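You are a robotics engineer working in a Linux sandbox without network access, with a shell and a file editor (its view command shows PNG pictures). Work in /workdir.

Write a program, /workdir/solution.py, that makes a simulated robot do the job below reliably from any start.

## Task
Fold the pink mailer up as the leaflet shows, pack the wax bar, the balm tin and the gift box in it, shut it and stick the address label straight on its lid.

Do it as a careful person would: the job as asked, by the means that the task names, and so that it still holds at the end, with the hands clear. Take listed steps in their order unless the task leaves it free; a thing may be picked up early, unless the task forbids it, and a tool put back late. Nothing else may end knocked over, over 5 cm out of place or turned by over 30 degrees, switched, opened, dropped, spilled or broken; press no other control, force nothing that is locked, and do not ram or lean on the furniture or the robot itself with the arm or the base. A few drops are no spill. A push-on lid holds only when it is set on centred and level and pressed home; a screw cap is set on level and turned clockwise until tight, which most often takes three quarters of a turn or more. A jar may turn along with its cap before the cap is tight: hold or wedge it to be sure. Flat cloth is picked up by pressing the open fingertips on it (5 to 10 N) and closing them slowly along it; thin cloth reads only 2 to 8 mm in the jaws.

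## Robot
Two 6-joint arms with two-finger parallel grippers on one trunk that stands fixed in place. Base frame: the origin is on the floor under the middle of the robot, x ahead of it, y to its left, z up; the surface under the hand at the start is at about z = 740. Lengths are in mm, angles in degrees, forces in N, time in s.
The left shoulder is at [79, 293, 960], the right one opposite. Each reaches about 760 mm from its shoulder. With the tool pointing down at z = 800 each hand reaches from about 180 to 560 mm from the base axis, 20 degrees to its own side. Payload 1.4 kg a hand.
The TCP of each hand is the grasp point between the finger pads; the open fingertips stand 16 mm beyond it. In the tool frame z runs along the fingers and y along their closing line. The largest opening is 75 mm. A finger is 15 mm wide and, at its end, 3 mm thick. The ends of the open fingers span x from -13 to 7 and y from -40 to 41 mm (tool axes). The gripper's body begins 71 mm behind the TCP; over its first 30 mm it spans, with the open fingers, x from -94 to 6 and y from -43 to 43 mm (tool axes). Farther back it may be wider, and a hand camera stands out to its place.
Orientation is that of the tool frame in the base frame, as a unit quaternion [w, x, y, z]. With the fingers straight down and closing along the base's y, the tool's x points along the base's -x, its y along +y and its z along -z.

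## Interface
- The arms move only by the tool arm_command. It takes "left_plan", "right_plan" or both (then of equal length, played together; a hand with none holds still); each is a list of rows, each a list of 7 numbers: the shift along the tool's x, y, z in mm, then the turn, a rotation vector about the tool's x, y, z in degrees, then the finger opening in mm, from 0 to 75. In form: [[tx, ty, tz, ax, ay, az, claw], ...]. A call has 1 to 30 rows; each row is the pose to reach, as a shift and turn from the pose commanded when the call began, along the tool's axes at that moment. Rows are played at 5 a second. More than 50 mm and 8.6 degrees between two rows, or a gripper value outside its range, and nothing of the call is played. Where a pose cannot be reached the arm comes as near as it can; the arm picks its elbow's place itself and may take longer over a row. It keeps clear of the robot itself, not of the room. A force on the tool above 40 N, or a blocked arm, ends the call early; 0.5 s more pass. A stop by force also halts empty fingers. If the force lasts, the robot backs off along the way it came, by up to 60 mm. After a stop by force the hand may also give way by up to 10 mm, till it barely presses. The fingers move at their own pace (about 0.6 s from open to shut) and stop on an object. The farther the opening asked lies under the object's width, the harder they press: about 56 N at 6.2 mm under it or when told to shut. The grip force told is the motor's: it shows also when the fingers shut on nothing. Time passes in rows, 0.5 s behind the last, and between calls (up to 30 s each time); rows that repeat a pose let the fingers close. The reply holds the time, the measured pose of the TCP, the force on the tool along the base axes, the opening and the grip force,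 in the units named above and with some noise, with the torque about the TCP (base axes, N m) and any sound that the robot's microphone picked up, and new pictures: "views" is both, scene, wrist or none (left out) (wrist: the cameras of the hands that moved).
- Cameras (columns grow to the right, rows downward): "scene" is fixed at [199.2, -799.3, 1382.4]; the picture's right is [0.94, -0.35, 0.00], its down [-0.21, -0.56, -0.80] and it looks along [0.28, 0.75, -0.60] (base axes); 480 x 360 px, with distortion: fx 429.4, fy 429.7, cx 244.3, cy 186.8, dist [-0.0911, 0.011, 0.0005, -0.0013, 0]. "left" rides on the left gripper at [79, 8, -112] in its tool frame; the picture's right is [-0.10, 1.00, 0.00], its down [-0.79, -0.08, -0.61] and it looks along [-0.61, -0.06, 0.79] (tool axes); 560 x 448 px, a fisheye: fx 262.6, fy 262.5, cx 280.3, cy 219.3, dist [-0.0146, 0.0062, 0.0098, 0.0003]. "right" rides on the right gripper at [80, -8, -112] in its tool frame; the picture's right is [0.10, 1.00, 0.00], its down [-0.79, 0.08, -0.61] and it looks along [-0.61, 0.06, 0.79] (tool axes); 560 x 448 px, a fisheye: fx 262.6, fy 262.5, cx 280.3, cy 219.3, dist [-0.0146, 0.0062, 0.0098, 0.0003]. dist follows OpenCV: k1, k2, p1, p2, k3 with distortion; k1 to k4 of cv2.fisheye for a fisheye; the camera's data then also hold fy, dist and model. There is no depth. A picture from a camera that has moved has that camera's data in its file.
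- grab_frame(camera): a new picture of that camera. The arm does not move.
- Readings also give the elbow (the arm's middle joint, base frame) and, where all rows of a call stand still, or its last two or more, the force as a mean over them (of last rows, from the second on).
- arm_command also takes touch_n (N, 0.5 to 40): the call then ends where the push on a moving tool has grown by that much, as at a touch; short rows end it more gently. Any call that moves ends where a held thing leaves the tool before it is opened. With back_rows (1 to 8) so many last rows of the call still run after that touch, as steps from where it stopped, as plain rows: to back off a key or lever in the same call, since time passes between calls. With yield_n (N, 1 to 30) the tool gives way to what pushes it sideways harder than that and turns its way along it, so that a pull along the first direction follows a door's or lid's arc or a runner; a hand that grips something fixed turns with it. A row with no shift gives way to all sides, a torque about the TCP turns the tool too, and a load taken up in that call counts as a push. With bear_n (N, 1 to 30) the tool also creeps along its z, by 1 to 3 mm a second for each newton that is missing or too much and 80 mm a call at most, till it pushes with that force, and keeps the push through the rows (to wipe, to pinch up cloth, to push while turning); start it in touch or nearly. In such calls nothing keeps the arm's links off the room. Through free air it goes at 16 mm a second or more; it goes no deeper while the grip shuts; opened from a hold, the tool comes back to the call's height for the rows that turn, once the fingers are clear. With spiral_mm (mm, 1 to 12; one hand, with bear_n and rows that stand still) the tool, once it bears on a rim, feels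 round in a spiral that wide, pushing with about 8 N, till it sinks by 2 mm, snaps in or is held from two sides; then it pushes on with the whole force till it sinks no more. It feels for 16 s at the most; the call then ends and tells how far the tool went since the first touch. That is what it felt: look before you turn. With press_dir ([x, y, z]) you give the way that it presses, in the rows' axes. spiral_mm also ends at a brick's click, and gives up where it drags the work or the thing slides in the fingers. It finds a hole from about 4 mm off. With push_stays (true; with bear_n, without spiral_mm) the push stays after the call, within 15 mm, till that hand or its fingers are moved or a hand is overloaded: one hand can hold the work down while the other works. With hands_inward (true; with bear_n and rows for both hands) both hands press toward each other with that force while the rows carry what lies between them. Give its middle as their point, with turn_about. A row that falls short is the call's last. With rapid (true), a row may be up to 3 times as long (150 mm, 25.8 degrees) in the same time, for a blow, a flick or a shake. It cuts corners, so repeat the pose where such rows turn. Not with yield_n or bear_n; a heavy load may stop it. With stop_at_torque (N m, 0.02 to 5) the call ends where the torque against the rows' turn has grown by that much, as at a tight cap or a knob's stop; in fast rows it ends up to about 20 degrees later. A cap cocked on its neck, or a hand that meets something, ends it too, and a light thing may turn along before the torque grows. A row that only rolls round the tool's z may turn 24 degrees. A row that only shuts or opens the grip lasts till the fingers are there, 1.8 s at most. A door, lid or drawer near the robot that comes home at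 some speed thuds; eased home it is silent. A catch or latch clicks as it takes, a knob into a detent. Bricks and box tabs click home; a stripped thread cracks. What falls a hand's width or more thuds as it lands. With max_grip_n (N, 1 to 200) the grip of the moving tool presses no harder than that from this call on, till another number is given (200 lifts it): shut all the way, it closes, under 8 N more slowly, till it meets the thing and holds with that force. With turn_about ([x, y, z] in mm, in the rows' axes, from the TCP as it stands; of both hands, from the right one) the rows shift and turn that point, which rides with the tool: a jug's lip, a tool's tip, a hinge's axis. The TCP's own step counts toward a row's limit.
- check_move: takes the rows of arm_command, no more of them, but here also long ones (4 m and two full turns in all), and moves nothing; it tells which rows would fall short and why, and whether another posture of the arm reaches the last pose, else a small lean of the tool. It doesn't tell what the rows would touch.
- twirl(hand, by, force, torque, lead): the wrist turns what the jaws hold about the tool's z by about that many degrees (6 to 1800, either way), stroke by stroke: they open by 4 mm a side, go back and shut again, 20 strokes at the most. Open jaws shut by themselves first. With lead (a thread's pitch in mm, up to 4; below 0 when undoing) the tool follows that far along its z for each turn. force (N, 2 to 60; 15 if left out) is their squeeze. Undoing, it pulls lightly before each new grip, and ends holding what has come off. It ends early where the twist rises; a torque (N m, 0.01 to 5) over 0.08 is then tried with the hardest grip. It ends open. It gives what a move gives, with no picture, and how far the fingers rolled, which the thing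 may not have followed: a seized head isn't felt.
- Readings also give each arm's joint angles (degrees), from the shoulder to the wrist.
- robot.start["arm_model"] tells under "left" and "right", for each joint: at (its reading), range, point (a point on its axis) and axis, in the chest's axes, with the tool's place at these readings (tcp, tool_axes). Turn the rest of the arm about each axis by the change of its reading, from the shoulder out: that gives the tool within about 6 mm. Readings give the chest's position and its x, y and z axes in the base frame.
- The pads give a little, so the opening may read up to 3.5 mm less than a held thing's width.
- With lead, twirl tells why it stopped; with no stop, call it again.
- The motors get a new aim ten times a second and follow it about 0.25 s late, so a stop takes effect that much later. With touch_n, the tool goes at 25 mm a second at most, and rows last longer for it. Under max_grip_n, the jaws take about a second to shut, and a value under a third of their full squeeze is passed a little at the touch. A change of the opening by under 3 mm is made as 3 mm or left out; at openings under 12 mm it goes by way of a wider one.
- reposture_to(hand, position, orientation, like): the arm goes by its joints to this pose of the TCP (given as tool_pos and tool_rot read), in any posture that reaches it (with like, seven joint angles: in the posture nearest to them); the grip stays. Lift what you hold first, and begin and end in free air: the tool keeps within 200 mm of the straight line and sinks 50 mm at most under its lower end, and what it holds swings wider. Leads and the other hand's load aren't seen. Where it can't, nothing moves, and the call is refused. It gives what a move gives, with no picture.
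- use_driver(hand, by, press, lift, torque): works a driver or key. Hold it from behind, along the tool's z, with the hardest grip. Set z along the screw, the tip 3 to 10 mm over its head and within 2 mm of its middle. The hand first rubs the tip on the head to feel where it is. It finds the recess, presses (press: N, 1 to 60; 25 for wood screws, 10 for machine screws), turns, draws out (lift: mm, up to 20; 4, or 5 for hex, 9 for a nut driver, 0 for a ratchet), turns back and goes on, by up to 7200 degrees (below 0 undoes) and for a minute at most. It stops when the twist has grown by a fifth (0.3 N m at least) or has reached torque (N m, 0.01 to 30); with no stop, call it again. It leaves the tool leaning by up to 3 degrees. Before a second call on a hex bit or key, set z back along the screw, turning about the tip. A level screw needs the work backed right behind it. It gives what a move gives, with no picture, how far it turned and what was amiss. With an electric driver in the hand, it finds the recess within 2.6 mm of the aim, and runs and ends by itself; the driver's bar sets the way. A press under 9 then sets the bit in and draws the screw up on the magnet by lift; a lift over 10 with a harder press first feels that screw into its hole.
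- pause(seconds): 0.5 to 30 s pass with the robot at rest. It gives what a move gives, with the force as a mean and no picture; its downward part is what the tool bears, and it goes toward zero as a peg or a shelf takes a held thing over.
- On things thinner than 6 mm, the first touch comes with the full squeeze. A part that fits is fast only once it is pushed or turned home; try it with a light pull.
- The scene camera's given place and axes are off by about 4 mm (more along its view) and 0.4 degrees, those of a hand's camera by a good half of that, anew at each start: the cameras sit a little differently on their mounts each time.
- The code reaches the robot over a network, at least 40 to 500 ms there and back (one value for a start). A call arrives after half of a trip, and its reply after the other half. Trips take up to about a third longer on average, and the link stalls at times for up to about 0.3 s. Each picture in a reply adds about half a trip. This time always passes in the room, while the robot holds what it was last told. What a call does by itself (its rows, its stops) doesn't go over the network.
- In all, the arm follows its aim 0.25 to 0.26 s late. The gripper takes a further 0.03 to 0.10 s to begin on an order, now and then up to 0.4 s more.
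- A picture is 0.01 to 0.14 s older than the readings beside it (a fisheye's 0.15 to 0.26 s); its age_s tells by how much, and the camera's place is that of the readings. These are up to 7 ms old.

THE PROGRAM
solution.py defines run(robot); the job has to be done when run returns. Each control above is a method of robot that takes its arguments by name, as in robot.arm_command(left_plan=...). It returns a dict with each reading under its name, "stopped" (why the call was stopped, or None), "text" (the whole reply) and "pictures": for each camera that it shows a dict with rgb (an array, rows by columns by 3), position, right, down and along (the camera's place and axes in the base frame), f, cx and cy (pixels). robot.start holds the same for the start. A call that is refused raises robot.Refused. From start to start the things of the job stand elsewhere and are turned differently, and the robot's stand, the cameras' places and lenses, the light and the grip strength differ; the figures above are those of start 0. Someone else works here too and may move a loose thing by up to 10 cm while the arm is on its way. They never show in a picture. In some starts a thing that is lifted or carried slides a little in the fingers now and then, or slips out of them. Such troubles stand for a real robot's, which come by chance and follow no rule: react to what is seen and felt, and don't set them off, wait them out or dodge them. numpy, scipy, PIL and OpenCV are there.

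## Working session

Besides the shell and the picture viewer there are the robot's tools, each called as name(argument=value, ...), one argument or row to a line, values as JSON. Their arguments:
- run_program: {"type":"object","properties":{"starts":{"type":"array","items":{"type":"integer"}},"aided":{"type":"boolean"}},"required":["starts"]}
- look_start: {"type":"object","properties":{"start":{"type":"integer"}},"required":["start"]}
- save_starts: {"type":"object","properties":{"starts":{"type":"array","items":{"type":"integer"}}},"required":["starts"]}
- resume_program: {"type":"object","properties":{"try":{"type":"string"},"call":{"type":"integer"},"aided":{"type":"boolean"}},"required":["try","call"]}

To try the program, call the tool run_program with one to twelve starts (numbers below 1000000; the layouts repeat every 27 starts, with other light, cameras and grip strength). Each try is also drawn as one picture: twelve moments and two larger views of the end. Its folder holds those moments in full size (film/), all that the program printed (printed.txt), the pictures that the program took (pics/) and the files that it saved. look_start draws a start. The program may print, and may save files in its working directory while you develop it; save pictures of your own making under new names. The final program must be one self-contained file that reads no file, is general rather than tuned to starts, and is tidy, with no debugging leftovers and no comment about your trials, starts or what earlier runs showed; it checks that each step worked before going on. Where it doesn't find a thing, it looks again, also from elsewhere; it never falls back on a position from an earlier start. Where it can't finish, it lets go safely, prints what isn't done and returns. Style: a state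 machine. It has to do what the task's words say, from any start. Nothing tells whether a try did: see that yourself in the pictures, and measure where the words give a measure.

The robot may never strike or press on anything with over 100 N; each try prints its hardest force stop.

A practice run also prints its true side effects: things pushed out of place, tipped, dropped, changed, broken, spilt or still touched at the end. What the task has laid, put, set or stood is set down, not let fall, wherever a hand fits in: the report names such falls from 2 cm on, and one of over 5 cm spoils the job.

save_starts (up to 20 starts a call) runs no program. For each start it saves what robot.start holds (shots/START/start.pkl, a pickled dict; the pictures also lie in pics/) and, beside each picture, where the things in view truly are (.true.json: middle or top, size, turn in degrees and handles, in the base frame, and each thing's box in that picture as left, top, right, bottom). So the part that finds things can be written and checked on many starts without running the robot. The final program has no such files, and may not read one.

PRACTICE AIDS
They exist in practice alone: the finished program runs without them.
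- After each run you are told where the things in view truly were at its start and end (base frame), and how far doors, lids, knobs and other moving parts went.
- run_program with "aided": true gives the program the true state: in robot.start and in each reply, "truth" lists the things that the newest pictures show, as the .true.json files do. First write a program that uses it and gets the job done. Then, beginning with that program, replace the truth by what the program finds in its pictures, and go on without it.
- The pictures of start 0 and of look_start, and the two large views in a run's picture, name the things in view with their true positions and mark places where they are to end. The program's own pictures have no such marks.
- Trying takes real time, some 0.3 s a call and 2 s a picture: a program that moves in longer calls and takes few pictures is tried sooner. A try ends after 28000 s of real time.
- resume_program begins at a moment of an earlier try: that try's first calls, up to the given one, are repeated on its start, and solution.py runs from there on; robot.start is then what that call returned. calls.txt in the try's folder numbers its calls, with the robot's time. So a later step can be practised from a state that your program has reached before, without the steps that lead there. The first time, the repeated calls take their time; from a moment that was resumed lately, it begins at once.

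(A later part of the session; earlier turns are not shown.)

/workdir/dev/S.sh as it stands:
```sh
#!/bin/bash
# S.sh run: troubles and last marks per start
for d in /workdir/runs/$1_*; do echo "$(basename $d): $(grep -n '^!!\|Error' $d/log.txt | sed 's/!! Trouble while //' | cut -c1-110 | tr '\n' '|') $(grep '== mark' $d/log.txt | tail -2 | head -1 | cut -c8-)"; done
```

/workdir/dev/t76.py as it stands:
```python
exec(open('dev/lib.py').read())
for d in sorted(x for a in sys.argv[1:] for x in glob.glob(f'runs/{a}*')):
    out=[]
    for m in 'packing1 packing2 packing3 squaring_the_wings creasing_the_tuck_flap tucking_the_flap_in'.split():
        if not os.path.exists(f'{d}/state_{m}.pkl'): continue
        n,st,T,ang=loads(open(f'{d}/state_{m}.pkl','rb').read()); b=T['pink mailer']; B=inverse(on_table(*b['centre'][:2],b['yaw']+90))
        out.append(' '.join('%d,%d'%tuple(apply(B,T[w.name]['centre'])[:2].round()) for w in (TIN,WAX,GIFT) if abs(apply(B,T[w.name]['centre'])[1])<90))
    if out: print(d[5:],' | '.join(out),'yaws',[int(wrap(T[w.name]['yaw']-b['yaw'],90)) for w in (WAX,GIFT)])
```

run_program(
  starts=[27,28,29,30,31,32,34,36,17,19],
  aided=true,
)

```text
start 27: the program ran to its end; ended at 1371 s after 530 calls; force stops 0; side effects: none; picture: runs/121_start27/film.png
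truly, at the start (base frame, mm): pink mailer middle [362.0, -96.0, 741.0], turned -73.0 degrees; wax bar middle [435.0, 245.0, 753.0], turned -79.0 degrees; pink mailer inside top [366.0, -95.0, 743.0], turned -73.0 degrees; balm tin middle [350.0, 224.0, 753.0], turned -68.0 degrees; gift box middle [521.0, 266.0, 753.0], turned -72.0 degrees; address label middle [431.0, -420.0, 815.0], turned -54.0 degrees; pink mailer front wall middle [277.0, -123.0, 741.0], turned to 0.0 degrees (shut 90.0, open 0.0); pink mailer left front ear middle [244.0, -13.0, 741.0], turned to -0.0 degrees (shut 90.0, open 0.0); pink mailer right front ear middle [313.0, -232.0, 741.0], turned to -0.0 degrees (shut 90.0, open 0.0); pink mailer left outer wall middle [324.0, 24.0, 741.0], turned to -0.0 degrees (shut 90.0, open 0.0); pink mailer back wall middle [447.0, -70.0, 741.0], turned to -0.0 degrees (shut 90.0, open 0.0); pink mailer right outer wall middle [400.0, -217.0, 741.0], turned to -0.0 degrees (shut 90.0, open 0.0); pink mailer left wall top middle [313.0, 58.0, 741.0], turned to 0.0 degrees (shut 90.0, open 0.0); pink mailer left back ear middle [411.0, 40.0, 741.0], turned to 0.0 degrees (shut 90.0, open 0.0); pink mailer right wall top middle [410.0, -251.0, 741.0], turned to 0.0 degrees (shut 90.0, open 0.0); pink mailer right back ear middle [480.0, -180.0, 741.0], turned to 0.0 degrees (shut 90.0, open 0.0)
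truly, at the end (base frame, mm): address label middle [422.0, -22.0, 806.0], turned -73.0 degrees; pink mailer left wall top middle [392.0, 82.0, 807.0], turned to 89.4 degrees (shut 90.0, open 0.0); pink mailer right wall top middle [440.0, -92.0, 807.0], turned to 90.3 degrees (shut 90.0, open 0.0); pink mailer left lid wing middle [396.0, 74.0, 780.0], turned to 89.1 degrees (shut 90.0, open 0.0); pink mailer left outer wall middle [391.0, 85.0, 774.0], turned to 89.6 degrees (shut 90.0, open 0.0); pink mailer right lid wing middle [439.0, -85.0, 780.0], turned to 89.1 degrees (shut 90.0, open 0.0); pink mailer right outer wall middle [441.0, -96.0, 774.0], turned to 89.6 degrees (shut 90.0, open 0.0); pink mailer left inner wall middle [393.0, 78.0, 775.0], turned to 89.9 degrees (shut 90.0, open 0.0); pink mailer right inner wall middle [439.0, -89.0, 775.0], turned to 89.1 degrees (shut 90.0, open 0.0); pink mailer lid middle [416.0, -5.0, 804.0], turned to 91.3 degrees (shut 90.0, open 0.0); pink mailer front wall middle [361.0, -20.0, 774.0], turned to 89.3 degrees (shut 90.0, open 0.0); pink mailer tuck flap middle [364.0, -20.0, 773.0], turned to 88.3 degrees (shut 90.0, open 0.0); order tray middle [435.0, 245.0, 744.0], turned -76.0 degrees; label feeder middle [461.0, -397.0, 777.0], turned -54.0 degrees; mailer leaflet middle [854.0, -88.0, 873.0], turned -91.0 degrees
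truly, parts that move: pink mailer front wall turns from 90 (shut) to 0 (open) degrees: 0 at the start, 0 to 146.9 on the way, 89.3 at the end; pink mailer left front ear turns from 90 (shut) to 0 (open) degrees: -0 at the start, -27.9 to 147.9 on the way, 89.5 at the end; pink mailer right front ear turns from 90 (shut) to 0 (open) degrees: -0 at the start, -27.9 to 140.6 on the way, 89.5 at the end; pink mailer left outer wall turns from 90 (shut) to 0 (open) degrees: -0 at the start, -0 to 95.3 on the way, 89.6 at the end; pink mailer back wall turns from 90 (shut) to 0 (open) degrees: -0 at the start, -0 to 91.2 on the way, 91.1 at the end; pink mailer right outer wall turns from 90 (shut) to 0 (open) degrees: -0 at the start, -0 to 95.7 on the way, 89.6 at the end; pink mailer left wall top turns from 90 (shut) to 0 (open) degrees: 0 at the start, 0 to 98.5 on the way, 89.4 at the end; pink mailer left back ear turns from 90 (shut) to 0 (open) degrees: 0 at the start, 0 to 143.1 on the way, 89.5 at the end

start 28: the program ran to its end; ended at 1207 s after 509 calls; force stops 0; side effects: none; picture: runs/121_start28/film.png
truly, at the start (base frame, mm): pink mailer middle [430.0, -45.0, 741.0], turned -74.0 degrees; wax bar middle [477.0, 277.0, 753.0], turned -96.0 degrees; pink mailer inside top [434.0, -44.0, 743.0], turned -74.0 degrees; balm tin middle [389.0, 282.0, 753.0], turned -85.0 degrees; gift box middle [565.0, 272.0, 753.0], turned -89.0 degrees; address label middle [472.0, -365.0, 815.0], turned -92.0 degrees; pink mailer front wall middle [344.0, -69.0, 741.0], turned to 0.0 degrees (shut 90.0, open 0.0); pink mailer left front ear middle [314.0, 42.0, 741.0], turned to -0.0 degrees (shut 90.0, open 0.0); pink mailer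 right front ear middle [377.0, -180.0, 741.0], turned to -0.0 degrees (shut 90.0, open 0.0); pink mailer left outer wall middle [396.0, 76.0, 741.0], turned to -0.0 degrees (shut 90.0, open 0.0); pink mailer right outer wall middle [464.0, -167.0, 741.0], turned to -0.0 degrees (shut 90.0, open 0.0); pink mailer left wall top middle [386.0, 110.0, 741.0], turned to 0.0 degrees (shut 90.0, open 0.0); pink mailer right wall top middle [474.0, -201.0, 741.0], turned to 0.0 degrees (shut 90.0, open 0.0); pink mailer left inner wall middle [376.0, 144.0, 741.0], turned to 0.0 degrees (shut 90.0, open 0.0); pink mailer back wall middle [516.0, -21.0, 741.0], turned to -0.0 degrees (shut 90.0, open 0.0); pink mailer right inner wall middle [483.0, -235.0, 741.0], turned to 0.0 degrees (shut 90.0, open 0.0)
truly, at the end (base frame, mm): address label middle [420.0, -49.0, 806.0], turned -89.0 degrees; pink mailer left wall top middle [417.0, 62.0, 807.0], turned to 90.1 degrees (shut 90.0, open 0.0); pink mailer right wall top middle [419.0, -118.0, 807.0], turned to 88.9 degrees (shut 90.0, open 0.0); pink mailer left lid wing middle [418.0, 54.0, 780.0], turned to 89.1 degrees (shut 90.0, open 0.0); pink mailer left outer wall middle [417.0, 66.0, 774.0], turned to 89.6 degrees (shut 90.0, open 0.0); pink mailer right lid wing middle [420.0, -110.0, 780.0], turned to 89.1 degrees (shut 90.0, open 0.0); pink mailer right outer wall middle [419.0, -122.0, 774.0], turned to 89.6 degrees (shut 90.0, open 0.0); pink mailer left inner wall middle [417.0, 58.0, 775.0], turned to 89.3 degrees (shut 90.0, open 0.0); pink mailer right inner wall middle [419.0, -114.0, 775.0], turned to 90.5 degrees (shut 90.0, open 0.0); pink mailer lid middle [418.0, -28.0, 804.0], turned to 91.3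 degrees (shut 90.0, open 0.0); pink mailer front wall middle [361.0, -29.0, 774.0], turned to 89.3 degrees (shut 90.0, open 0.0); order tray middle [477.0, 277.0, 744.0], turned -93.0 degrees; label feeder middle [510.0, -366.0, 777.0], turned -92.0 degrees
truly, parts that move: pink mailer front wall turns from 90 (shut) to 0 (open) degrees: 0 at the start, 0 to 146 on the way, 89.3 at the end; pink mailer left front ear turns from 90 (shut) to 0 (open) degrees: -0 at the start, -26.1 to 155.3 on the way, 89.5 at the end; pink mailer right front ear turns from 90 (shut) to 0 (open) degrees: -0 at the start, -26.1 to 141.5 on the way, 89.5 at the end; pink mailer left outer wall turns from 90 (shut) to 0 (open) degrees: -0 at the start, -0 to 95.6 on the way, 89.6 at the end; pink mailer right outer wall turns from 90 (shut) to 0 (open) degrees: -0 at the start, -0 to 95.7 on the way, 89.6 at the end; pink mailer left wall top turns from 90 (shut) to 0 (open) degrees: 0 at the start, 0 to 99 on the way, 90.1 at the end; pink mailer right wall top turns from 90 (shut) to 0 (open) degrees: 0 at the start, 0 to 98.9 on the way, 88.9 at the end; pink mailer left inner wall turns from 90 (shut) to 0 (open) degrees: 0 at the start, 0 to 98.9 on the way, 89.3 at the end

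start 29: the program ran to its end; ended at 1313 s after 546 calls; force stops 0; side effects: none; picture: runs/121_start29/film.png
truly, at the start (base frame, mm): pink mailer middle [358.0, -97.0, 741.0], turned -100.0 degrees; wax bar middle [405.0, 232.0, 753.0], turned -88.0 degrees; pink mailer inside top [361.0, -98.0, 743.0], turned -100.0 degrees; balm tin middle [318.0, 223.0, 753.0], turned -77.0 degrees; gift box middle [493.0, 240.0, 753.0], turned -81.0 degrees; address label middle [403.0, -416.0, 815.0], turned -79.0 degrees; pink mailer front wall middle [270.0, -82.0, 741.0], turned to 0.0 degrees (shut 90.0, open 0.0); order tray middle [405.0, 232.0, 744.0], turned -85.0 degrees; pink mailer right front ear middle [252.0, -196.0, 741.0], turned to -0.0 degrees (shut 90.0, open 0.0); pink mailer left inner wall middle [391.0, 97.0, 741.0], turned to 0.0 degrees (shut 90.0, open 0.0); pink mailer right outer wall middle [336.0, -221.0, 741.0], turned to -0.0 degrees (shut 90.0, open 0.0); pink mailer left wall top middle [385.0, 62.0, 741.0], turned to 0.0 degrees (shut 90.0, open 0.0); pink mailer right wall top middle [330.0, -257.0, 741.0], turned to 0.0 degrees (shut 90.0, open 0.0); pink mailer back wall middle [445.0, -112.0, 741.0], turned to -0.0 degrees (shut 90.0, open 0.0); pink mailer right back ear middle [424.0, -225.0, 741.0], turned to 0.0 degrees (shut 90.0, open 0.0); pink mailer left outer wall middle [379.0, 27.0, 741.0], turned to -0.0 degrees (shut 90.0, open 0.0)
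truly, at the end (base frame, mm): address label middle [431.0, -18.0, 806.0], turned -71.0 degrees; pink mailer left wall top middle [404.0, 84.0, 807.0], turned to 88.6 degrees (shut 90.0, open 0.0); pink mailer right wall top middle [451.0, -91.0, 807.0], turned to 89.4 degrees (shut 90.0, open 0.0); pink mailer left lid wing middle [408.0, 76.0, 780.0], turned to 89.1 degrees (shut 90.0, open 0.0); pink mailer left outer wall middle [403.0, 87.0, 774.0], turned to 89.6 degrees (shut 90.0, open 0.0); pink mailer right lid wing middle [450.0, -83.0, 780.0], turned to 89.1 degrees (shut 90.0, open 0.0); pink mailer right outer wall middle [451.0, -94.0, 774.0], turned to 89.6 degrees (shut 90.0, open 0.0); pink mailer left inner wall middle [405.0, 80.0, 775.0], turned to 90.7 degrees (shut 90.0, open 0.0); pink mailer right inner wall middle [450.0, -87.0, 775.0], turned to 90.0 degrees (shut 90.0, open 0.0); pink mailer lid middle [428.0, -4.0, 804.0], turned to 91.4 degrees (shut 90.0, open 0.0); order tray middle [405.0, 232.0, 744.0], turned -85.0 degrees; pink mailer front wall middle [372.0, -18.0, 774.0], turned to 89.4 degrees (shut 90.0, open 0.0); label feeder middle [440.0, -408.0, 777.0], turned -79.0 degrees; mailer leaflet middle [785.0, -92.0, 873.0], turned -84.0 degrees
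truly, parts that move: pink mailer front wall turns from 90 (shut) to 0 (open) degrees: 0 at the start, 0 to 147.1 on the way, 89.4 at the end; pink mailer right front ear turns from 90 (shut) to 0 (open) degrees: -0 at the start, -27.9 to 139.9 on the way, 89.5 at the end; pink mailer left inner wall turns from 90 (shut) to 0 (open) degrees: 0 at the start, 0 to 109.1 on the way, 90.7 at the end; pink mailer right outer wall turns from 90 (shut) to 0 (open) degrees: -0 at the start, -0 to 94.9 on the way, 89.6 at the end; pink mailer left wall top turns from 90 (shut) to 0 (open) degrees: 0 at the start, 0 to 91.5 on the way, 88.6 at the end; pink mailer right wall top turns from 90 (shut) to 0 (open) degrees: 0 at the start, 0 to 98.1 on the way, 89.4 at the end; pink mailer back wall turns from 90 (shut) to 0 (open) degrees: -0 at the start, -0 to 91.2 on the way, 91 at the end; pink mailer right back ear turns from 90 (shut) to 0 (open) degrees: 0 at the start, 0 to 142.1 on the way, 89.5 at the end

start 30: the program ran to its end; ended at 817 s after 333 calls; force stops 1, the hardest at 41 N; side effects: none; picture: runs/121_start30/film.png
truly, at the start (base frame, mm): pink mailer middle [412.0, -94.0, 741.0], turned -110.0 degrees; wax bar middle [451.0, 249.0, 753.0], turned -87.0 degrees; pink mailer inside top [416.0, -95.0, 743.0], turned -110.0 degrees; balm tin middle [363.0, 240.0, 753.0], turned -76.0 degrees; gift box middle [538.0, 258.0, 753.0], turned -80.0 degrees; address label middle [419.0, -426.0, 815.0], turned -83.0 degrees; pink mailer right front ear middle [290.0, -172.0, 741.0], turned to -0.0 degrees (shut 90.0, open 0.0); pink mailer front wall middle [328.0, -64.0, 741.0], turned to 0.0 degrees (shut 90.0, open 0.0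); pink mailer right outer wall middle [369.0, -212.0, 741.0], turned to -0.0 degrees (shut 90.0, open 0.0); pink mailer right wall top middle [357.0, -246.0, 741.0], turned to 0.0 degrees (shut 90.0, open 0.0); pink mailer right inner wall middle [345.0, -279.0, 741.0], turned to 0.0 degrees (shut 90.0, open 0.0); pink mailer right back ear middle [455.0, -232.0, 741.0], turned to 0.0 degrees (shut 90.0, open 0.0); pink mailer left front ear middle [368.0, 44.0, 741.0], turned to -0.0 degrees (shut 90.0, open 0.0); pink mailer back wall middle [496.0, -124.0, 741.0], turned to -0.0 degrees (shut 90.0, open 0.0); pink mailer left outer wall middle [454.0, 25.0, 741.0], turned to -0.0 degrees (shut 90.0, open 0.0); pink mailer left wall top middle [467.0, 59.0, 741.0], turned to 0.0 degrees (shut 90.0, open 0.0)
truly, at the end (base frame, mm): pink mailer middle [413.0, -24.0, 742.0], turned -99.0 degrees; wax bar middle [451.0, 249.0, 753.0], turned -87.0 degrees; balm tin middle [393.0, 240.0, 753.0], turned -76.0 degrees; gift box middle [538.0, 258.0, 753.0], turned -80.0 degrees; address label middle [419.0, -426.0, 815.0], turned -83.0 degrees; pink mailer right front ear middle [364.0, -111.0, 775.0], turned to 81.2 degrees (shut 90.0, open 0.0); pink mailer left inner wall middle [430.0, 87.0, 817.0], turned to 64.2 degrees (shut 90.0, open 0.0); pink mailer right outer wall middle [394.0, -146.0, 753.0], turned to 19.8 degrees (shut 90.0, open 0.0); pink mailer left wall top middle [434.0, 111.0, 794.0], turned to 28.4 degrees (shut 90.0, open 0.0); pink mailer right back ear middle [461.0, -131.0, 780.0], turned to 70.9 degrees (shut 90.0, open 0.0); pink mailer right wall top middle [388.0, -180.0, 765.0], turned to 1.0 degrees (shut 90.0, open 0.0); pink mailer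 left back ear middle [491.0, 63.0, 780.0], turned to 72.3 degrees (shut 90.0, open 0.0); pink mailer front wall middle [354.0, -15.0, 774.0], turned to 85.3 degrees (shut 90.0, open 0.0); pink mailer left front ear middle [393.0, 74.0, 775.0], turned to 82.4 degrees (shut 90.0, open 0.0); pink mailer left outer wall middle [430.0, 90.0, 766.0], turned to 48.8 degrees (shut 90.0, open 0.0); pink mailer right inner wall middle [383.0, -212.0, 778.0], turned to 1.0 degrees (shut 90.0, open 0.0)
truly, parts that move: pink mailer right front ear turns from 90 (shut) to 0 (open) degrees: -0 at the start, -27.5 to 139.1 on the way, 81.2 at the end; pink mailer front wall turns from 90 (shut) to 0 (open) degrees: 0 at the start, 0 to 146.4 on the way, 85.3 at the end; pink mailer right outer wall turns from 90 (shut) to 0 (open) degrees: -0 at the start, -0 to 94.7 on the way, 19.8 at the end; pink mailer right wall top turns from 90 (shut) to 0 (open) degrees: 0 at the start, 0 to 5.5 on the way, 1 at the end; pink mailer right inner wall turns from 90 (shut) to 0 (open) degrees: 0 at the start, 0 to 4.4 on the way, 1 at the end; pink mailer right back ear turns from 90 (shut) to 0 (open) degrees: 0 at the start, 0 to 139.6 on the way, 70.9 at the end; pink mailer left front ear turns from 90 (shut) to 0 (open) degrees: -0 at the start, -27.5 to 136.1 on the way, 82.4 at the end; pink mailer back wall turns from 90 (shut) to 0 (open) degrees: -0 at the start, -0 to 88.2 on the way, 41.9 at the end

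start 31: the program ran to its end; ended at 1271 s after 546 calls; force stops 0; side effects: none; picture: runs/121_start31/film.png
truly, at the start (base frame, mm): pink mailer middle [452.0, -150.0, 741.0], turned -86.0 degrees; wax bar middle [523.0, 169.0, 753.0], turned -98.0 degrees; pink mailer inside top [456.0, -150.0, 743.0], turned -86.0 degrees; balm tin middle [436.0, 177.0, 753.0], turned -87.0 degrees; gift box middle [611.0, 162.0, 753.0], turned -91.0 degrees; address label middle [502.0, -453.0, 815.0], turned -115.0 degrees; pink mailer front wall middle [364.0, -156.0, 741.0], turned to 0.0 degrees (shut 90.0, open 0.0); pink mailer left front ear middle [358.0, -41.0, 741.0], turned to -0.0 degrees (shut 90.0, open 0.0); pink mailer right front ear middle [372.0, -271.0, 741.0], turned to -0.0 degrees (shut 90.0, open 0.0); pink mailer left outer wall middle [444.0, -25.0, 741.0], turned to -0.0 degrees (shut 90.0, open 0.0); pink mailer right outer wall middle [460.0, -276.0, 741.0], turned to -0.0 degrees (shut 90.0, open 0.0); pink mailer left wall top middle [442.0, 11.0, 741.0], turned to 0.0 degrees (shut 90.0, open 0.0); pink mailer right wall top middle [462.0, -312.0, 741.0], turned to 0.0 degrees (shut 90.0, open 0.0); pink mailer left inner wall middle [440.0, 46.0, 741.0], turned to 0.0 degrees (shut 90.0, open 0.0); pink mailer back wall middle [541.0, -145.0, 741.0], turned to -0.0 degrees (shut 90.0, open 0.0); pink mailer left back ear middle [533.0, -30.0, 741.0], turned to 0.0 degrees (shut 90.0, open 0.0)
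truly, at the end (base frame, mm): address label middle [430.0, -33.0, 806.0], turned -90.0 degrees; pink mailer left wall top middle [428.0, 78.0, 806.0], turned to 91.0 degrees (shut 90.0, open 0.0); pink mailer right wall top middle [424.0, -103.0, 807.0], turned to 88.3 degrees (shut 90.0, open 0.0); pink mailer left lid wing middle [429.0, 70.0, 780.0], turned to 89.1 degrees (shut 90.0, open 0.0); pink mailer left outer wall middle [428.0, 81.0, 774.0], turned to 89.6 degrees (shut 90.0, open 0.0); pink mailer right lid wing middle [425.0, -95.0, 780.0], turned to 89.1 degrees (shut 90.0, open 0.0); pink mailer right outer wall middle [424.0, -106.0, 774.0], turned to 89.6 degrees (shut 90.0, open 0.0); pink mailer left inner wall middle [428.0, 74.0, 774.0], turned to 88.4 degrees (shut 90.0, open 0.0); pink mailer right inner wall middle [424.0, -99.0, 775.0], turned to 91.1 degrees (shut 90.0, open 0.0); pink mailer lid middle [426.0, -13.0, 804.0], turned to 91.3 degrees (shut 90.0, open 0.0); order tray middle [523.0, 169.0, 744.0], turned -95.0 degrees; pink mailer front wall middle [369.0, -11.0, 774.0], turned to 89.3 degrees (shut 90.0, open 0.0); label feeder middle [536.0, -469.0, 777.0], turned -115.0 degrees
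truly, parts that move: pink mailer front wall turns from 90 (shut) to 0 (open) degrees: 0 at the start, 0 to 147 on the way, 89.3 at the end; pink mailer left front ear turns from 90 (shut) to 0 (open) degrees: -0 at the start, -27.9 to 150.9 on the way, 89.5 at the end; pink mailer right front ear turns from 90 (shut) to 0 (open) degrees: -0 at the start, -27.9 to 144.8 on the way, 89.5 at the end; pink mailer left outer wall turns from 90 (shut) to 0 (open) degrees: -0 at the start, -0 to 95.6 on the way, 89.6 at the end; pink mailer right outer wall turns from 90 (shut) to 0 (open) degrees: -0 at the start, -0 to 95.7 on the way, 89.6 at the end; pink mailer left wall top turns from 90 (shut) to 0 (open) degrees: 0 at the start, 0 to 98.7 on the way, 91 at the end; pink mailer right wall top turns from 90 (shut) to 0 (open) degrees: 0 at the start, 0 to 98.6 on the way, 88.3 at the end; pink mailer left inner wall turns from 90 (shut) to 0 (open) degrees: 0 at the start, 0 to 104.1 on the way, 88.4 at the end

start 32: the program ran to its end; ended at 1539 s after 601 calls; force stops 0; side effects: none; picture: runs/121_start32/film.png
truly, at the start (base frame, mm): pink mailer middle [426.0, -121.0, 741.0], turned -109.0 degrees; wax bar middle [521.0, 218.0, 753.0], turned -119.0 degrees; pink mailer inside top [430.0, -123.0, 743.0], turned -109.0 degrees; balm tin middle [442.0, 256.0, 753.0], turned -108.0 degrees; gift box middle [601.0, 180.0, 753.0], turned -112.0 degrees; address label middle [473.0, -466.0, 815.0], turned -75.0 degrees; pink mailer right inner wall middle [363.0, -308.0, 741.0], turned to 0.0 degrees (shut 90.0, open 0.0); label feeder middle [510.0, -456.0, 777.0], turned -75.0 degrees; pink mailer right wall top middle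 [375.0, -275.0, 741.0], turned to 0.0 degrees (shut 90.0, open 0.0); pink mailer right outer wall middle [386.0, -241.0, 741.0], turned to -0.0 degrees (shut 90.0, open 0.0); pink mailer right front ear middle [306.0, -203.0, 741.0], turned to -0.0 degrees (shut 90.0, open 0.0); pink mailer right back ear middle [473.0, -258.0, 741.0], turned to 0.0 degrees (shut 90.0, open 0.0); order tray middle [521.0, 218.0, 744.0], turned -116.0 degrees; pink mailer right lid wing middle [560.0, -278.0, 741.0], turned to 0.0 degrees (shut 90.0, open 0.0)
truly, at the end (base frame, mm): address label middle [435.0, -27.0, 806.0], turned -71.0 degrees; pink mailer right wall top middle [452.0, -95.0, 807.0], turned to 89.3 degrees (shut 90.0, open 0.0); pink mailer left wall top middle [405.0, 80.0, 806.0], turned to 90.4 degrees (shut 90.0, open 0.0); pink mailer right lid wing middle [451.0, -87.0, 780.0], turned to 89.4 degrees (shut 90.0, open 0.0); pink mailer right outer wall middle [453.0, -98.0, 774.0], turned to 89.6 degrees (shut 90.0, open 0.0); pink mailer left lid wing middle [408.0, 72.0, 780.0], turned to 89.1 degrees (shut 90.0, open 0.0); pink mailer left outer wall middle [404.0, 83.0, 774.0], turned to 89.6 degrees (shut 90.0, open 0.0); pink mailer right inner wall middle [451.0, -91.0, 775.0], turned to 90.0 degrees (shut 90.0, open 0.0); pink mailer left inner wall middle [406.0, 76.0, 774.0], turned to 88.9 degrees (shut 90.0, open 0.0); pink mailer lid middle [429.0, -7.0, 804.0], turned to 91.3 degrees (shut 90.0, open 0.0); pink mailer front wall middle [374.0, -22.0, 774.0], turned to 89.3 degrees (shut 90.0, open 0.0); pink mailer back wall middle [482.0, 7.0, 774.0], turned to 91.1 degrees (shut 90.0, open 0.0); order tray middle [521.0, 218.0, 744.0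], turned -116.0 degrees; label feeder middle [510.0, -456.0, 777.0], turned -75.0 degrees; mailer leaflet middle [868.0, -148.0, 873.0], turned -103.0 degrees
truly, parts that move: pink mailer right inner wall turns from 90 (shut) to 0 (open) degrees: 0 at the start, 0 to 98.9 on the way, 90 at the end; pink mailer right wall top turns from 90 (shut) to 0 (open) degrees: 0 at the start, 0 to 98.9 on the way, 89.3 at the end; pink mailer right outer wall turns from 90 (shut) to 0 (open) degrees: -0 at the start, -0 to 95.4 on the way, 89.6 at the end; pink mailer right front ear turns from 90 (shut) to 0 (open) degrees: -0 at the start, -27.9 to 143.5 on the way, 89.5 at the end; pink mailer right back ear turns from 90 (shut) to 0 (open) degrees: 0 at the start, 0 to 142.4 on the way, 89.5 at the end; pink mailer right lid wing turns from 90 (shut) to 0 (open) degrees: 0 at the start, -1.5 to 152 on the way, 89.4 at the end; pink mailer left front ear turns from 90 (shut) to 0 (open) degrees: -0 at the start, -27.9 to 130.4 on the way, 89.5 at the end; pink mailer left inner wall turns from 90 (shut) to 0 (open) degrees: 0 at the start, 0 to 103.9 on the way, 88.9 at the end

start 34: the program ran to its end; ended at 1366 s after 532 calls; force stops 0; side effects: none; picture: runs/121_start34/film.png
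truly, at the start (base frame, mm): pink mailer middle [448.0, -64.0, 741.0], turned -74.0 degrees; wax bar middle [529.0, 263.0, 753.0], turned -89.0 degrees; pink mailer inside top [452.0, -63.0, 743.0], turned -74.0 degrees; balm tin middle [441.0, 257.0, 753.0], turned -78.0 degrees; gift box middle [616.0, 270.0, 753.0], turned -82.0 degrees; address label middle [515.0, -437.0, 815.0], turned -79.0 degrees; label feeder middle [552.0, -430.0, 777.0], turned -79.0 degrees; pink mailer right front ear middle [395.0, -199.0, 741.0], turned to -0.0 degrees (shut 90.0, open 0.0); pink mailer right inner wall middle [502.0, -254.0, 741.0], turned to 0.0 degrees (shut 90.0, open 0.0); pink mailer right wall top middle [492.0, -220.0, 741.0], turned to 0.0 degrees (shut 90.0, open 0.0); order tray middle [529.0, 263.0, 744.0], turned -86.0 degrees; pink mailer right outer wall middle [482.0, -186.0, 741.0], turned to -0.0 degrees (shut 90.0, open 0.0); pink mailer left inner wall middle [395.0, 125.0, 741.0], turned to 0.0 degrees (shut 90.0, open 0.0); pink mailer front wall middle [363.0, -88.0, 741.0], turned to 0.0 degrees (shut 90.0, open 0.0)
truly, at the end (base frame, mm): address label middle [426.0, -18.0, 806.0], turned -87.0 degrees; pink mailer left wall top middle [424.0, 89.0, 807.0], turned to 90.1 degrees (shut 90.0, open 0.0); pink mailer right wall top middle [427.0, -91.0, 807.0], turned to 89.5 degrees (shut 90.0, open 0.0); pink mailer left lid wing middle [426.0, 81.0, 780.0], turned to 89.1 degrees (shut 90.0, open 0.0); pink mailer right lid wing middle [428.0, -83.0, 780.0], turned to 89.1 degrees (shut 90.0, open 0.0); pink mailer left outer wall middle [424.0, 93.0, 774.0], turned to 89.6 degrees (shut 90.0, open 0.0); pink mailer right outer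 wall middle [427.0, -94.0, 774.0], turned to 89.6 degrees (shut 90.0, open 0.0); pink mailer left inner wall middle [424.0, 85.0, 775.0], turned to 89.3 degrees (shut 90.0, open 0.0); pink mailer right inner wall middle [427.0, -87.0, 775.0], turned to 89.9 degrees (shut 90.0, open 0.0); pink mailer lid middle [426.0, -1.0, 804.0], turned to 91.3 degrees (shut 90.0, open 0.0); pink mailer front wall middle [369.0, -2.0, 774.0], turned to 89.3 degrees (shut 90.0, open 0.0); order tray middle [529.0, 263.0, 744.0], turned -86.0 degrees; label feeder middle [552.0, -430.0, 777.0], turned -79.0 degrees
truly, parts that move: pink mailer right front ear turns from 90 (shut) to 0 (open) degrees: -0 at the start, -27.9 to 139.3 on the way, 89.5 at the end; pink mailer right inner wall turns from 90 (shut) to 0 (open) degrees: 0 at the start, 0 to 108.1 on the way, 89.9 at the end; pink mailer right wall top turns from 90 (shut) to 0 (open) degrees: 0 at the start, 0 to 98.6 on the way, 89.5 at the end; pink mailer right outer wall turns from 90 (shut) to 0 (open) degrees: -0 at the start, -0 to 95.2 on the way, 89.6 at the end; pink mailer left inner wall turns from 90 (shut) to 0 (open) degrees: 0 at the start, 0 to 103.2 on the way, 89.3 at the end; pink mailer front wall turns from 90 (shut) to 0 (open) degrees: 0 at the start, 0 to 147.1 on the way, 89.3 at the end; pink mailer left front ear turns from 90 (shut) to 0 (open) degrees: -0 at the start, -27.9 to 125.4 on the way, 89.5 at the end; pink mailer left outer wall turns from 90 (shut) to 0 (open) degrees: -0 at the start, -0 to 95 on the way, 89.6 at the end

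start 36: the program ran to its end; ended at 1338 s after 570 calls; force stops 0; side effects: none; picture: runs/121_start36/film.png
truly, at the start (base frame, mm): pink mailer middle [339.0, 42.0, 741.0], turned -107.0 degrees; wax bar middle [400.0, 388.0, 753.0], turned -87.0 degrees; pink mailer inside top [342.0, 41.0, 743.0], turned -107.0 degrees; balm tin middle [313.0, 378.0, 753.0], turned -76.0 degrees; gift box middle [488.0, 397.0, 753.0], turned -80.0 degrees; address label middle [394.0, -275.0, 815.0], turned -64.0 degrees; pink mailer right front ear middle [222.0, -43.0, 741.0], turned to -0.0 degrees (shut 90.0, open 0.0); pink mailer right outer wall middle [302.0, -78.0, 741.0], turned to -0.0 degrees (shut 90.0, open 0.0); pink mailer right wall top middle [292.0, -113.0, 741.0], turned to 0.0 degrees (shut 90.0, open 0.0); pink mailer front wall middle [254.0, 68.0, 741.0], turned to 0.0 degrees (shut 90.0, open 0.0); pink mailer left front ear middle [288.0, 178.0, 741.0], turned to -0.0 degrees (shut 90.0, open 0.0); pink mailer right inner wall middle [282.0, -147.0, 741.0], turned to 0.0 degrees (shut 90.0, open 0.0); pink mailer left inner wall middle [395.0, 231.0, 741.0], turned to 0.0 degrees (shut 90.0, open 0.0); pink mailer left wall top middle [385.0, 197.0, 741.0], turned to 0.0 degrees (shut 90.0, open 0.0); pink mailer right back ear middle [389.0, -93.0, 741.0], turned to 0.0 degrees (shut 90.0, open 0.0); pink mailer left outer wall middle [375.0, 163.0, 741.0], turned to -0.0 degrees (shut 90.0, open 0.0)
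truly, at the end (base frame, mm): address label middle [427.0, 55.0, 806.0], turned -70.0 degrees; pink mailer left wall top middle [396.0, 163.0, 807.0], turned to 88.6 degrees (shut 90.0, open 0.0); pink mailer right wall top middle [443.0, -11.0, 807.0], turned to 89.3 degrees (shut 90.0, open 0.0); pink mailer left lid wing middle [399.0, 156.0, 780.0], turned to 89.1 degrees (shut 90.0, open 0.0); pink mailer left outer wall middle [395.0, 166.0, 774.0], turned to 89.6 degrees (shut 90.0, open 0.0); pink mailer right lid wing middle [442.0, -4.0, 780.0], turned to 89.1 degrees (shut 90.0, open 0.0); pink mailer right outer wall middle [444.0, -15.0, 774.0], turned to 89.6 degrees (shut 90.0, open 0.0); pink mailer left inner wall middle [397.0, 159.0, 775.0], turned to 90.8 degrees (shut 90.0, open 0.0); pink mailer right inner wall middle [442.0, -8.0, 775.0], turned to 90.0 degrees (shut 90.0, open 0.0); pink mailer lid middle [420.0, 76.0, 804.0], turned to 91.3 degrees (shut 90.0, open 0.0); pink mailer front wall middle [364.0, 61.0, 774.0], turned to 89.3 degrees (shut 90.0, open 0.0); label feeder middle [428.0, -259.0, 777.0], turned -64.0 degrees; pink mailer back wall middle [473.0, 90.0, 774.0], turned to 91.1 degrees (shut 90.0, open 0.0); order tray middle [400.0, 388.0, 744.0], turned -84.0 degrees; mailer leaflet middle [787.0, 33.0, 873.0], turned -100.0 degrees; orange t-shirt middle [561.0, -469.0, 770.0], its own corners (two of the hem, then the upper outer ends) [[573.0, -501.0, 749.0], [579.0, -475.0, 741.0], [648.0, -411.0, 741.0], [462.0, -496.0, 742.0]], the middle of its top edge [545.0, -426.0, 742.0], 22% lying open
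truly, parts that move: pink mailer right front ear turns from 90 (shut) to 0 (open) degrees: -0 at the start, -23.5 to 140.6 on the way, 89.5 at the end; pink mailer right outer wall turns from 90 (shut) to 0 (open) degrees: -0 at the start, -0 to 95.2 on the way, 89.6 at the end; pink mailer right wall top turns from 90 (shut) to 0 (open) degrees: 0 at the start, 0 to 98.4 on the way, 89.3 at the end; pink mailer front wall turns from 90 (shut) to 0 (open) degrees: 0 at the start, 0 to 145 on the way, 89.3 at the end; pink mailer left front ear turns from 90 (shut) to 0 (open) degrees: -0 at the start, -23.5 to 132.7 on the way, 89.5 at the end; pink mailer right inner wall turns from 90 (shut) to 0 (open) degrees: 0 at the start, 0 to 108.9 on the way, 90 at the end; pink mailer left inner wall turns from 90 (shut) to 0 (open) degrees: 0 at the start, 0 to 110.1 on the way, 90.8 at the end; pink mailer left wall top turns from 90 (shut) to 0 (open) degrees: 0 at the start, 0 to 91.9 on the way, 88.6 at the end

start 17: the program ran to its end; ended at 1371 s after 567 calls; force stops 0; side effects: none; picture: runs/121_start17/film.png
truly, at the start (base frame, mm): pink mailer middle [418.0, 46.0, 741.0], turned -76.0 degrees; wax bar middle [534.0, 371.0, 753.0], turned -95.0 degrees; pink mailer inside top [421.0, 47.0, 743.0], turned -76.0 degrees; balm tin middle [446.0, 373.0, 753.0], turned -84.0 degrees; gift box middle [622.0, 368.0, 753.0], turned -88.0 degrees; address label middle [515.0, -244.0, 815.0], turned -120.0 degrees; label feeder middle [548.0, -263.0, 777.0], turned -120.0 degrees; pink mailer right inner wall middle [464.0, -146.0, 741.0], turned to 0.0 degrees (shut 90.0, open 0.0); pink mailer right front ear middle [359.0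, -87.0, 741.0], turned to -0.0 degrees (shut 90.0, open 0.0); pink mailer right wall top middle [456.0, -112.0, 741.0], turned to 0.0 degrees (shut 90.0, open 0.0); orange t-shirt middle [661.0, -469.0, 770.0], its own corners (two of the hem, then the upper outer ends) [[673.0, -501.0, 749.0], [679.0, -475.0, 741.0], [748.0, -411.0, 741.0], [562.0, -496.0, 742.0]], the middle of its top edge [645.0, -426.0, 742.0], 22% lying open; pink mailer right outer wall middle [447.0, -77.0, 741.0], turned to -0.0 degrees (shut 90.0, open 0.0); order tray middle [534.0, 371.0, 744.0], turned -92.0 degrees; pink mailer left inner wall middle [371.0, 237.0, 741.0], turned to 0.0 degrees (shut 90.0, open 0.0)
truly, at the end (base frame, mm): address label middle [426.0, 8.0, 806.0], turned -89.0 degrees; pink mailer right wall top middle [421.0, -60.0, 807.0], turned to 89.4 degrees (shut 90.0, open 0.0); pink mailer left wall top middle [424.0, 120.0, 807.0], turned to 90.1 degrees (shut 90.0, open 0.0); pink mailer right lid wing middle [422.0, -53.0, 780.0], turned to 89.1 degrees (shut 90.0, open 0.0); pink mailer right outer wall middle [421.0, -64.0, 774.0], turned to 89.6 degrees (shut 90.0, open 0.0); pink mailer left lid wing middle [425.0, 112.0, 780.0], turned to 89.1 degrees (shut 90.0, open 0.0); pink mailer left outer wall middle [424.0, 123.0, 774.0], turned to 89.6 degrees (shut 90.0, open 0.0); pink mailer right inner wall middle [421.0, -57.0, 775.0], turned to 90.0 degrees (shut 90.0, open 0.0); pink mailer left inner wall middle [424.0, 116.0, 775.0], turned to 89.3 degrees (shut 90.0, open 0.0); pink mailer lid middle [423.0, 30.0, 804.0], turned to 91.3 degrees (shut 90.0, open 0.0); pink mailer front wall middle [365.0, 31.0, 774.0], turned to 89.3 degrees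 (shut 90.0, open 0.0); label feeder middle [548.0, -263.0, 777.0], turned -120.0 degrees; order tray middle [534.0, 371.0, 744.0], turned -92.0 degrees
truly, parts that move: pink mailer right inner wall turns from 90 (shut) to 0 (open) degrees: 0 at the start, 0 to 109.5 on the way, 90 at the end; pink mailer right front ear turns from 90 (shut) to 0 (open) degrees: -0 at the start, -27.9 to 142.3 on the way, 89.5 at the end; pink mailer right wall top turns from 90 (shut) to 0 (open) degrees: 0 at the start, 0 to 98.6 on the way, 89.4 at the end; pink mailer right outer wall turns from 90 (shut) to 0 (open) degrees: -0 at the start, -0 to 95.4 on the way, 89.6 at the end; pink mailer left inner wall turns from 90 (shut) to 0 (open) degrees: 0 at the start, 0 to 107.6 on the way, 89.3 at the end; pink mailer front wall turns from 90 (shut) to 0 (open) degrees: 0 at the start, 0 to 147 on the way, 89.3 at the end; pink mailer right back ear turns from 90 (shut) to 0 (open) degrees: 0 at the start, 0 to 142.6 on the way, 89.5 at the end; pink mailer left front ear turns from 90 (shut) to 0 (open) degrees: -0 at the start, -27.9 to 135.2 on the way, 89.5 at the end

start 19: the program ran to its end; ended at 1370 s after 548 calls; force stops 1, the hardest at 44 N; side effects: none; picture: runs/121_start19/film.png
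truly, at the start (base frame, mm): pink mailer middle [387.0, 24.0, 741.0], turned -104.0 degrees; wax bar middle [463.0, 353.0, 753.0], turned -96.0 degrees; pink mailer inside top [391.0, 23.0, 743.0], turned -104.0 degrees; balm tin middle [375.0, 357.0, 753.0], turned -85.0 degrees; gift box middle [551.0, 349.0, 753.0], turned -89.0 degrees; address label middle [465.0, -332.0, 815.0], turned -106.0 degrees; label feeder middle [502.0, -343.0, 777.0], turned -106.0 degrees; pink mailer right inner wall middle [340.0, -167.0, 741.0], turned to 0.0 degrees (shut 90.0, open 0.0); pink mailer right wall top middle [348.0, -133.0, 741.0], turned to 0.0 degrees (shut 90.0, open 0.0); pink mailer right outer wall middle [357.0, -98.0, 741.0], turned to -0.0 degrees (shut 90.0, open 0.0); order tray middle [463.0, 353.0, 744.0], turned -93.0 degrees; orange t-shirt middle [611.0, -519.0, 770.0], its own corners (two of the hem, then the upper outer ends) [[623.0, -551.0, 749.0], [630.0, -525.0, 741.0], [698.0, -461.0, 741.0], [512.0, -546.0, 742.0]], the middle of its top edge [595.0, -475.0, 742.0], 22% lying open; pink mailer right back ear middle [445.0, -108.0, 741.0], turned to 0.0 degrees (shut 90.0, open 0.0); pink mailer right front ear middle [274.0, -67.0, 741.0], turned to -0.0 degrees (shut 90.0, open 0.0); pink mailer right lid wing middle [533.0, -121.0, 741.0], turned to 0.0 degrees (shut 90.0, open 0.0)
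truly, at the end (base frame, mm): address label middle [433.0, -16.0, 806.0], turned -95.0 degrees; pink mailer right wall top middle [420.0, -84.0, 807.0], turned to 88.9 degrees (shut 90.0, open 0.0); pink mailer left wall top middle [438.0, 96.0, 807.0], turned to 89.1 degrees (shut 90.0, open 0.0); pink mailer right lid wing middle [422.0, -76.0, 780.0], turned to 89.1 degrees (shut 90.0, open 0.0); pink mailer right outer wall middle [420.0, -87.0, 774.0], turned to 89.6 degrees (shut 90.0, open 0.0); pink mailer left lid wing middle [439.0, 88.0, 780.0], turned to 89.1 degrees (shut 90.0, open 0.0); pink mailer left outer wall middle [439.0, 99.0, 774.0], turned to 89.6 degrees (shut 90.0, open 0.0); pink mailer right inner wall middle [420.0, -80.0, 775.0], turned to 90.5 degrees (shut 90.0, open 0.0); pink mailer left inner wall middle [438.0, 92.0, 775.0], turned to 90.2 degrees (shut 90.0, open 0.0); pink mailer lid middle [430.0, 6.0, 804.0], turned to 91.3 degrees (shut 90.0, open 0.0); pink mailer front wall middle [373.0, 12.0, 774.0], turned to 89.3 degrees (shut 90.0, open 0.0); order tray middle [463.0, 353.0, 744.0], turned -93.0 degrees; label feeder middle [502.0, -343.0, 777.0], turned -106.0 degrees
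truly, parts that move: pink mailer right inner wall turns from 90 (shut) to 0 (open) degrees: 0 at the start, 0 to 110.2 on the way, 90.5 at the end; pink mailer right wall top turns from 90 (shut) to 0 (open) degrees: 0 at the start, 0 to 98.5 on the way, 88.9 at the end; pink mailer right outer wall turns from 90 (shut) to 0 (open) degrees: -0 at the start, -0 to 96 on the way, 89.6 at the end; pink mailer right back ear turns from 90 (shut) to 0 (open) degrees: 0 at the start, 0 to 144.2 on the way, 89.5 at the end; pink mailer right front ear turns from 90 (shut) to 0 (open) degrees: -0 at the start, -23.9 to 141.7 on the way, 89.5 at the end; pink mailer right lid wing turns from 90 (shut) to 0 (open) degrees: 0 at the start, -1.5 to 149.9 on the way, 89.1 at the end; pink mailer front wall turns from 90 (shut) to 0 (open) degrees: 0 at the start, 0 to 145.2 on the way, 89.3 at the end; pink mailer back wall turns from 90 (shut) to 0 (open) degrees: -0 at the start, -0 to 91.2 on the way, 91.1 at the end
```

```bash
cd /workdir && dev/S.sh 121 | cut -c1-260; python3 dev/t76.py 121 | awk -F'|' '{print substr($1,1,12),$3,$NF}'; python3 dev/t72.py 121 | sed -E 's/peak.*held//' | cut -c1-150
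```

```text
121_start17: 123:packing: the wax bar has gone.|  None 567 t 1368.7
121_start19: 107:rolling the left wall: the arm was stopped: stopped in row 1 (left hand): the force on the tool passed its|  None 548 t 1367.3
121_start27: 34:folding the right ears: the right back ear stands at 0 degrees.|  None 530 t 1368.7
121_start28:   None 509 t 1205.6
121_start29:   None 546 t 1311.1
121_start30: 97:rolling the left wall: the arm was stopped: stopped in row 1 (right hand): the force on the tool passed its|103:rolling the left wall: the left wall is not between the fingers.|112:rolling the left wall: the left wall is not between the fingers
121_start31: 15:raising the front wall: the arm was stopped: stopped in row 3 (left hand): the arm was blocked (hand on som|  None 546 t 1269.7
121_start32: 3:finding the mailer: the pictures of the blank do not agree.|36:folding the right ears: the right front ear stands at 6 degrees.|135:packing: the arm was stopped: stopped in row 10 (left hand): the held thing left the tool; the commanded p|  None
121_start34:   None 532 t 1363.6
121_start36:   None 570 t 1336.9
121_start17   -1,49 9,-1 2,-50   -17,46 3,-3 -9,-52 yaws [1, 0]
121_start19   0,48 5,0 3,-49   -13,48 0,-1 -3,-49 yaws [0, -1]
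121_start27   0,48 12,0 1,-50   -9,47 8,-1 -4,-50 yaws [1, 0]
121_start28   -1,49 11,1 0,-47   -12,53 5,4 -11,-45 yaws [-2, -3]
121_start29   0,49 2,1 2,-48   -12,51 -4,2 -4,-47 yaws [0, 0]
121_start31   0,49 10,0 1,-48   -9,51 3,2 -11,-47 yaws [-2, -3]
121_start32   2,52 13,3 0,-45   -6,52 7,3 -10,-45 yaws [-2, -3]
121_start34   2,48 8,-1 1,-50   -8,47 3,-1 -8,-50 yaws [-1, -2]
121_start36   1,50 8,-1 0,-50   -11,46 2,-4 -6,-52 yaws [-1, -1]
121_start17  86.6/88.0 | L f86.0 b87.7 T78.0 I102.0 n1 | R f87.1 b87.1 T72.0 I108.0 n1
121_start19  86.0/88.1 | L f86.0 b88.8 T79.0 I101.0 n0 | R f88.3 b88.8 T76.0 I95.0 n5
121_start27  86.6/88.0 | L f86.0 b88.2 T76.0 I104.0 n1 | R f86.6 b86.6 T71.0 I109.0 n1
121_start28  86.0/88.0 n0 | R f87.1 b87.1 T72.0 I108.0 n4
121_start29  85.4/88.0 | L f84.2 b87.3 T72.0 I108.0 n1 n0
121_start30  85.4/87.7 | L f86.0 b87.8 T2.0 I108.0 n1
121_start31  86.6/88.0 | L f86.6 b88.2 T77.0 I103.0 n1 | R f86.6 b87.1 T71.0 I109.0 n1
121_start32  86.6/87.0 | L f86.0 b88.3 T78.0 I103.0 n1 n0
121_start34  86.0/88.9 | L f86.0 b89.4 T78.0 I102.0 n1 | R f87.1 b87.1 T73.0 I107.0 n1
121_start36  85.4/88.3 | L f84.9 b89.4 T79.0 I90.0 n5 | R f87.7 b88.9 T77.0 I103.0 n1
```

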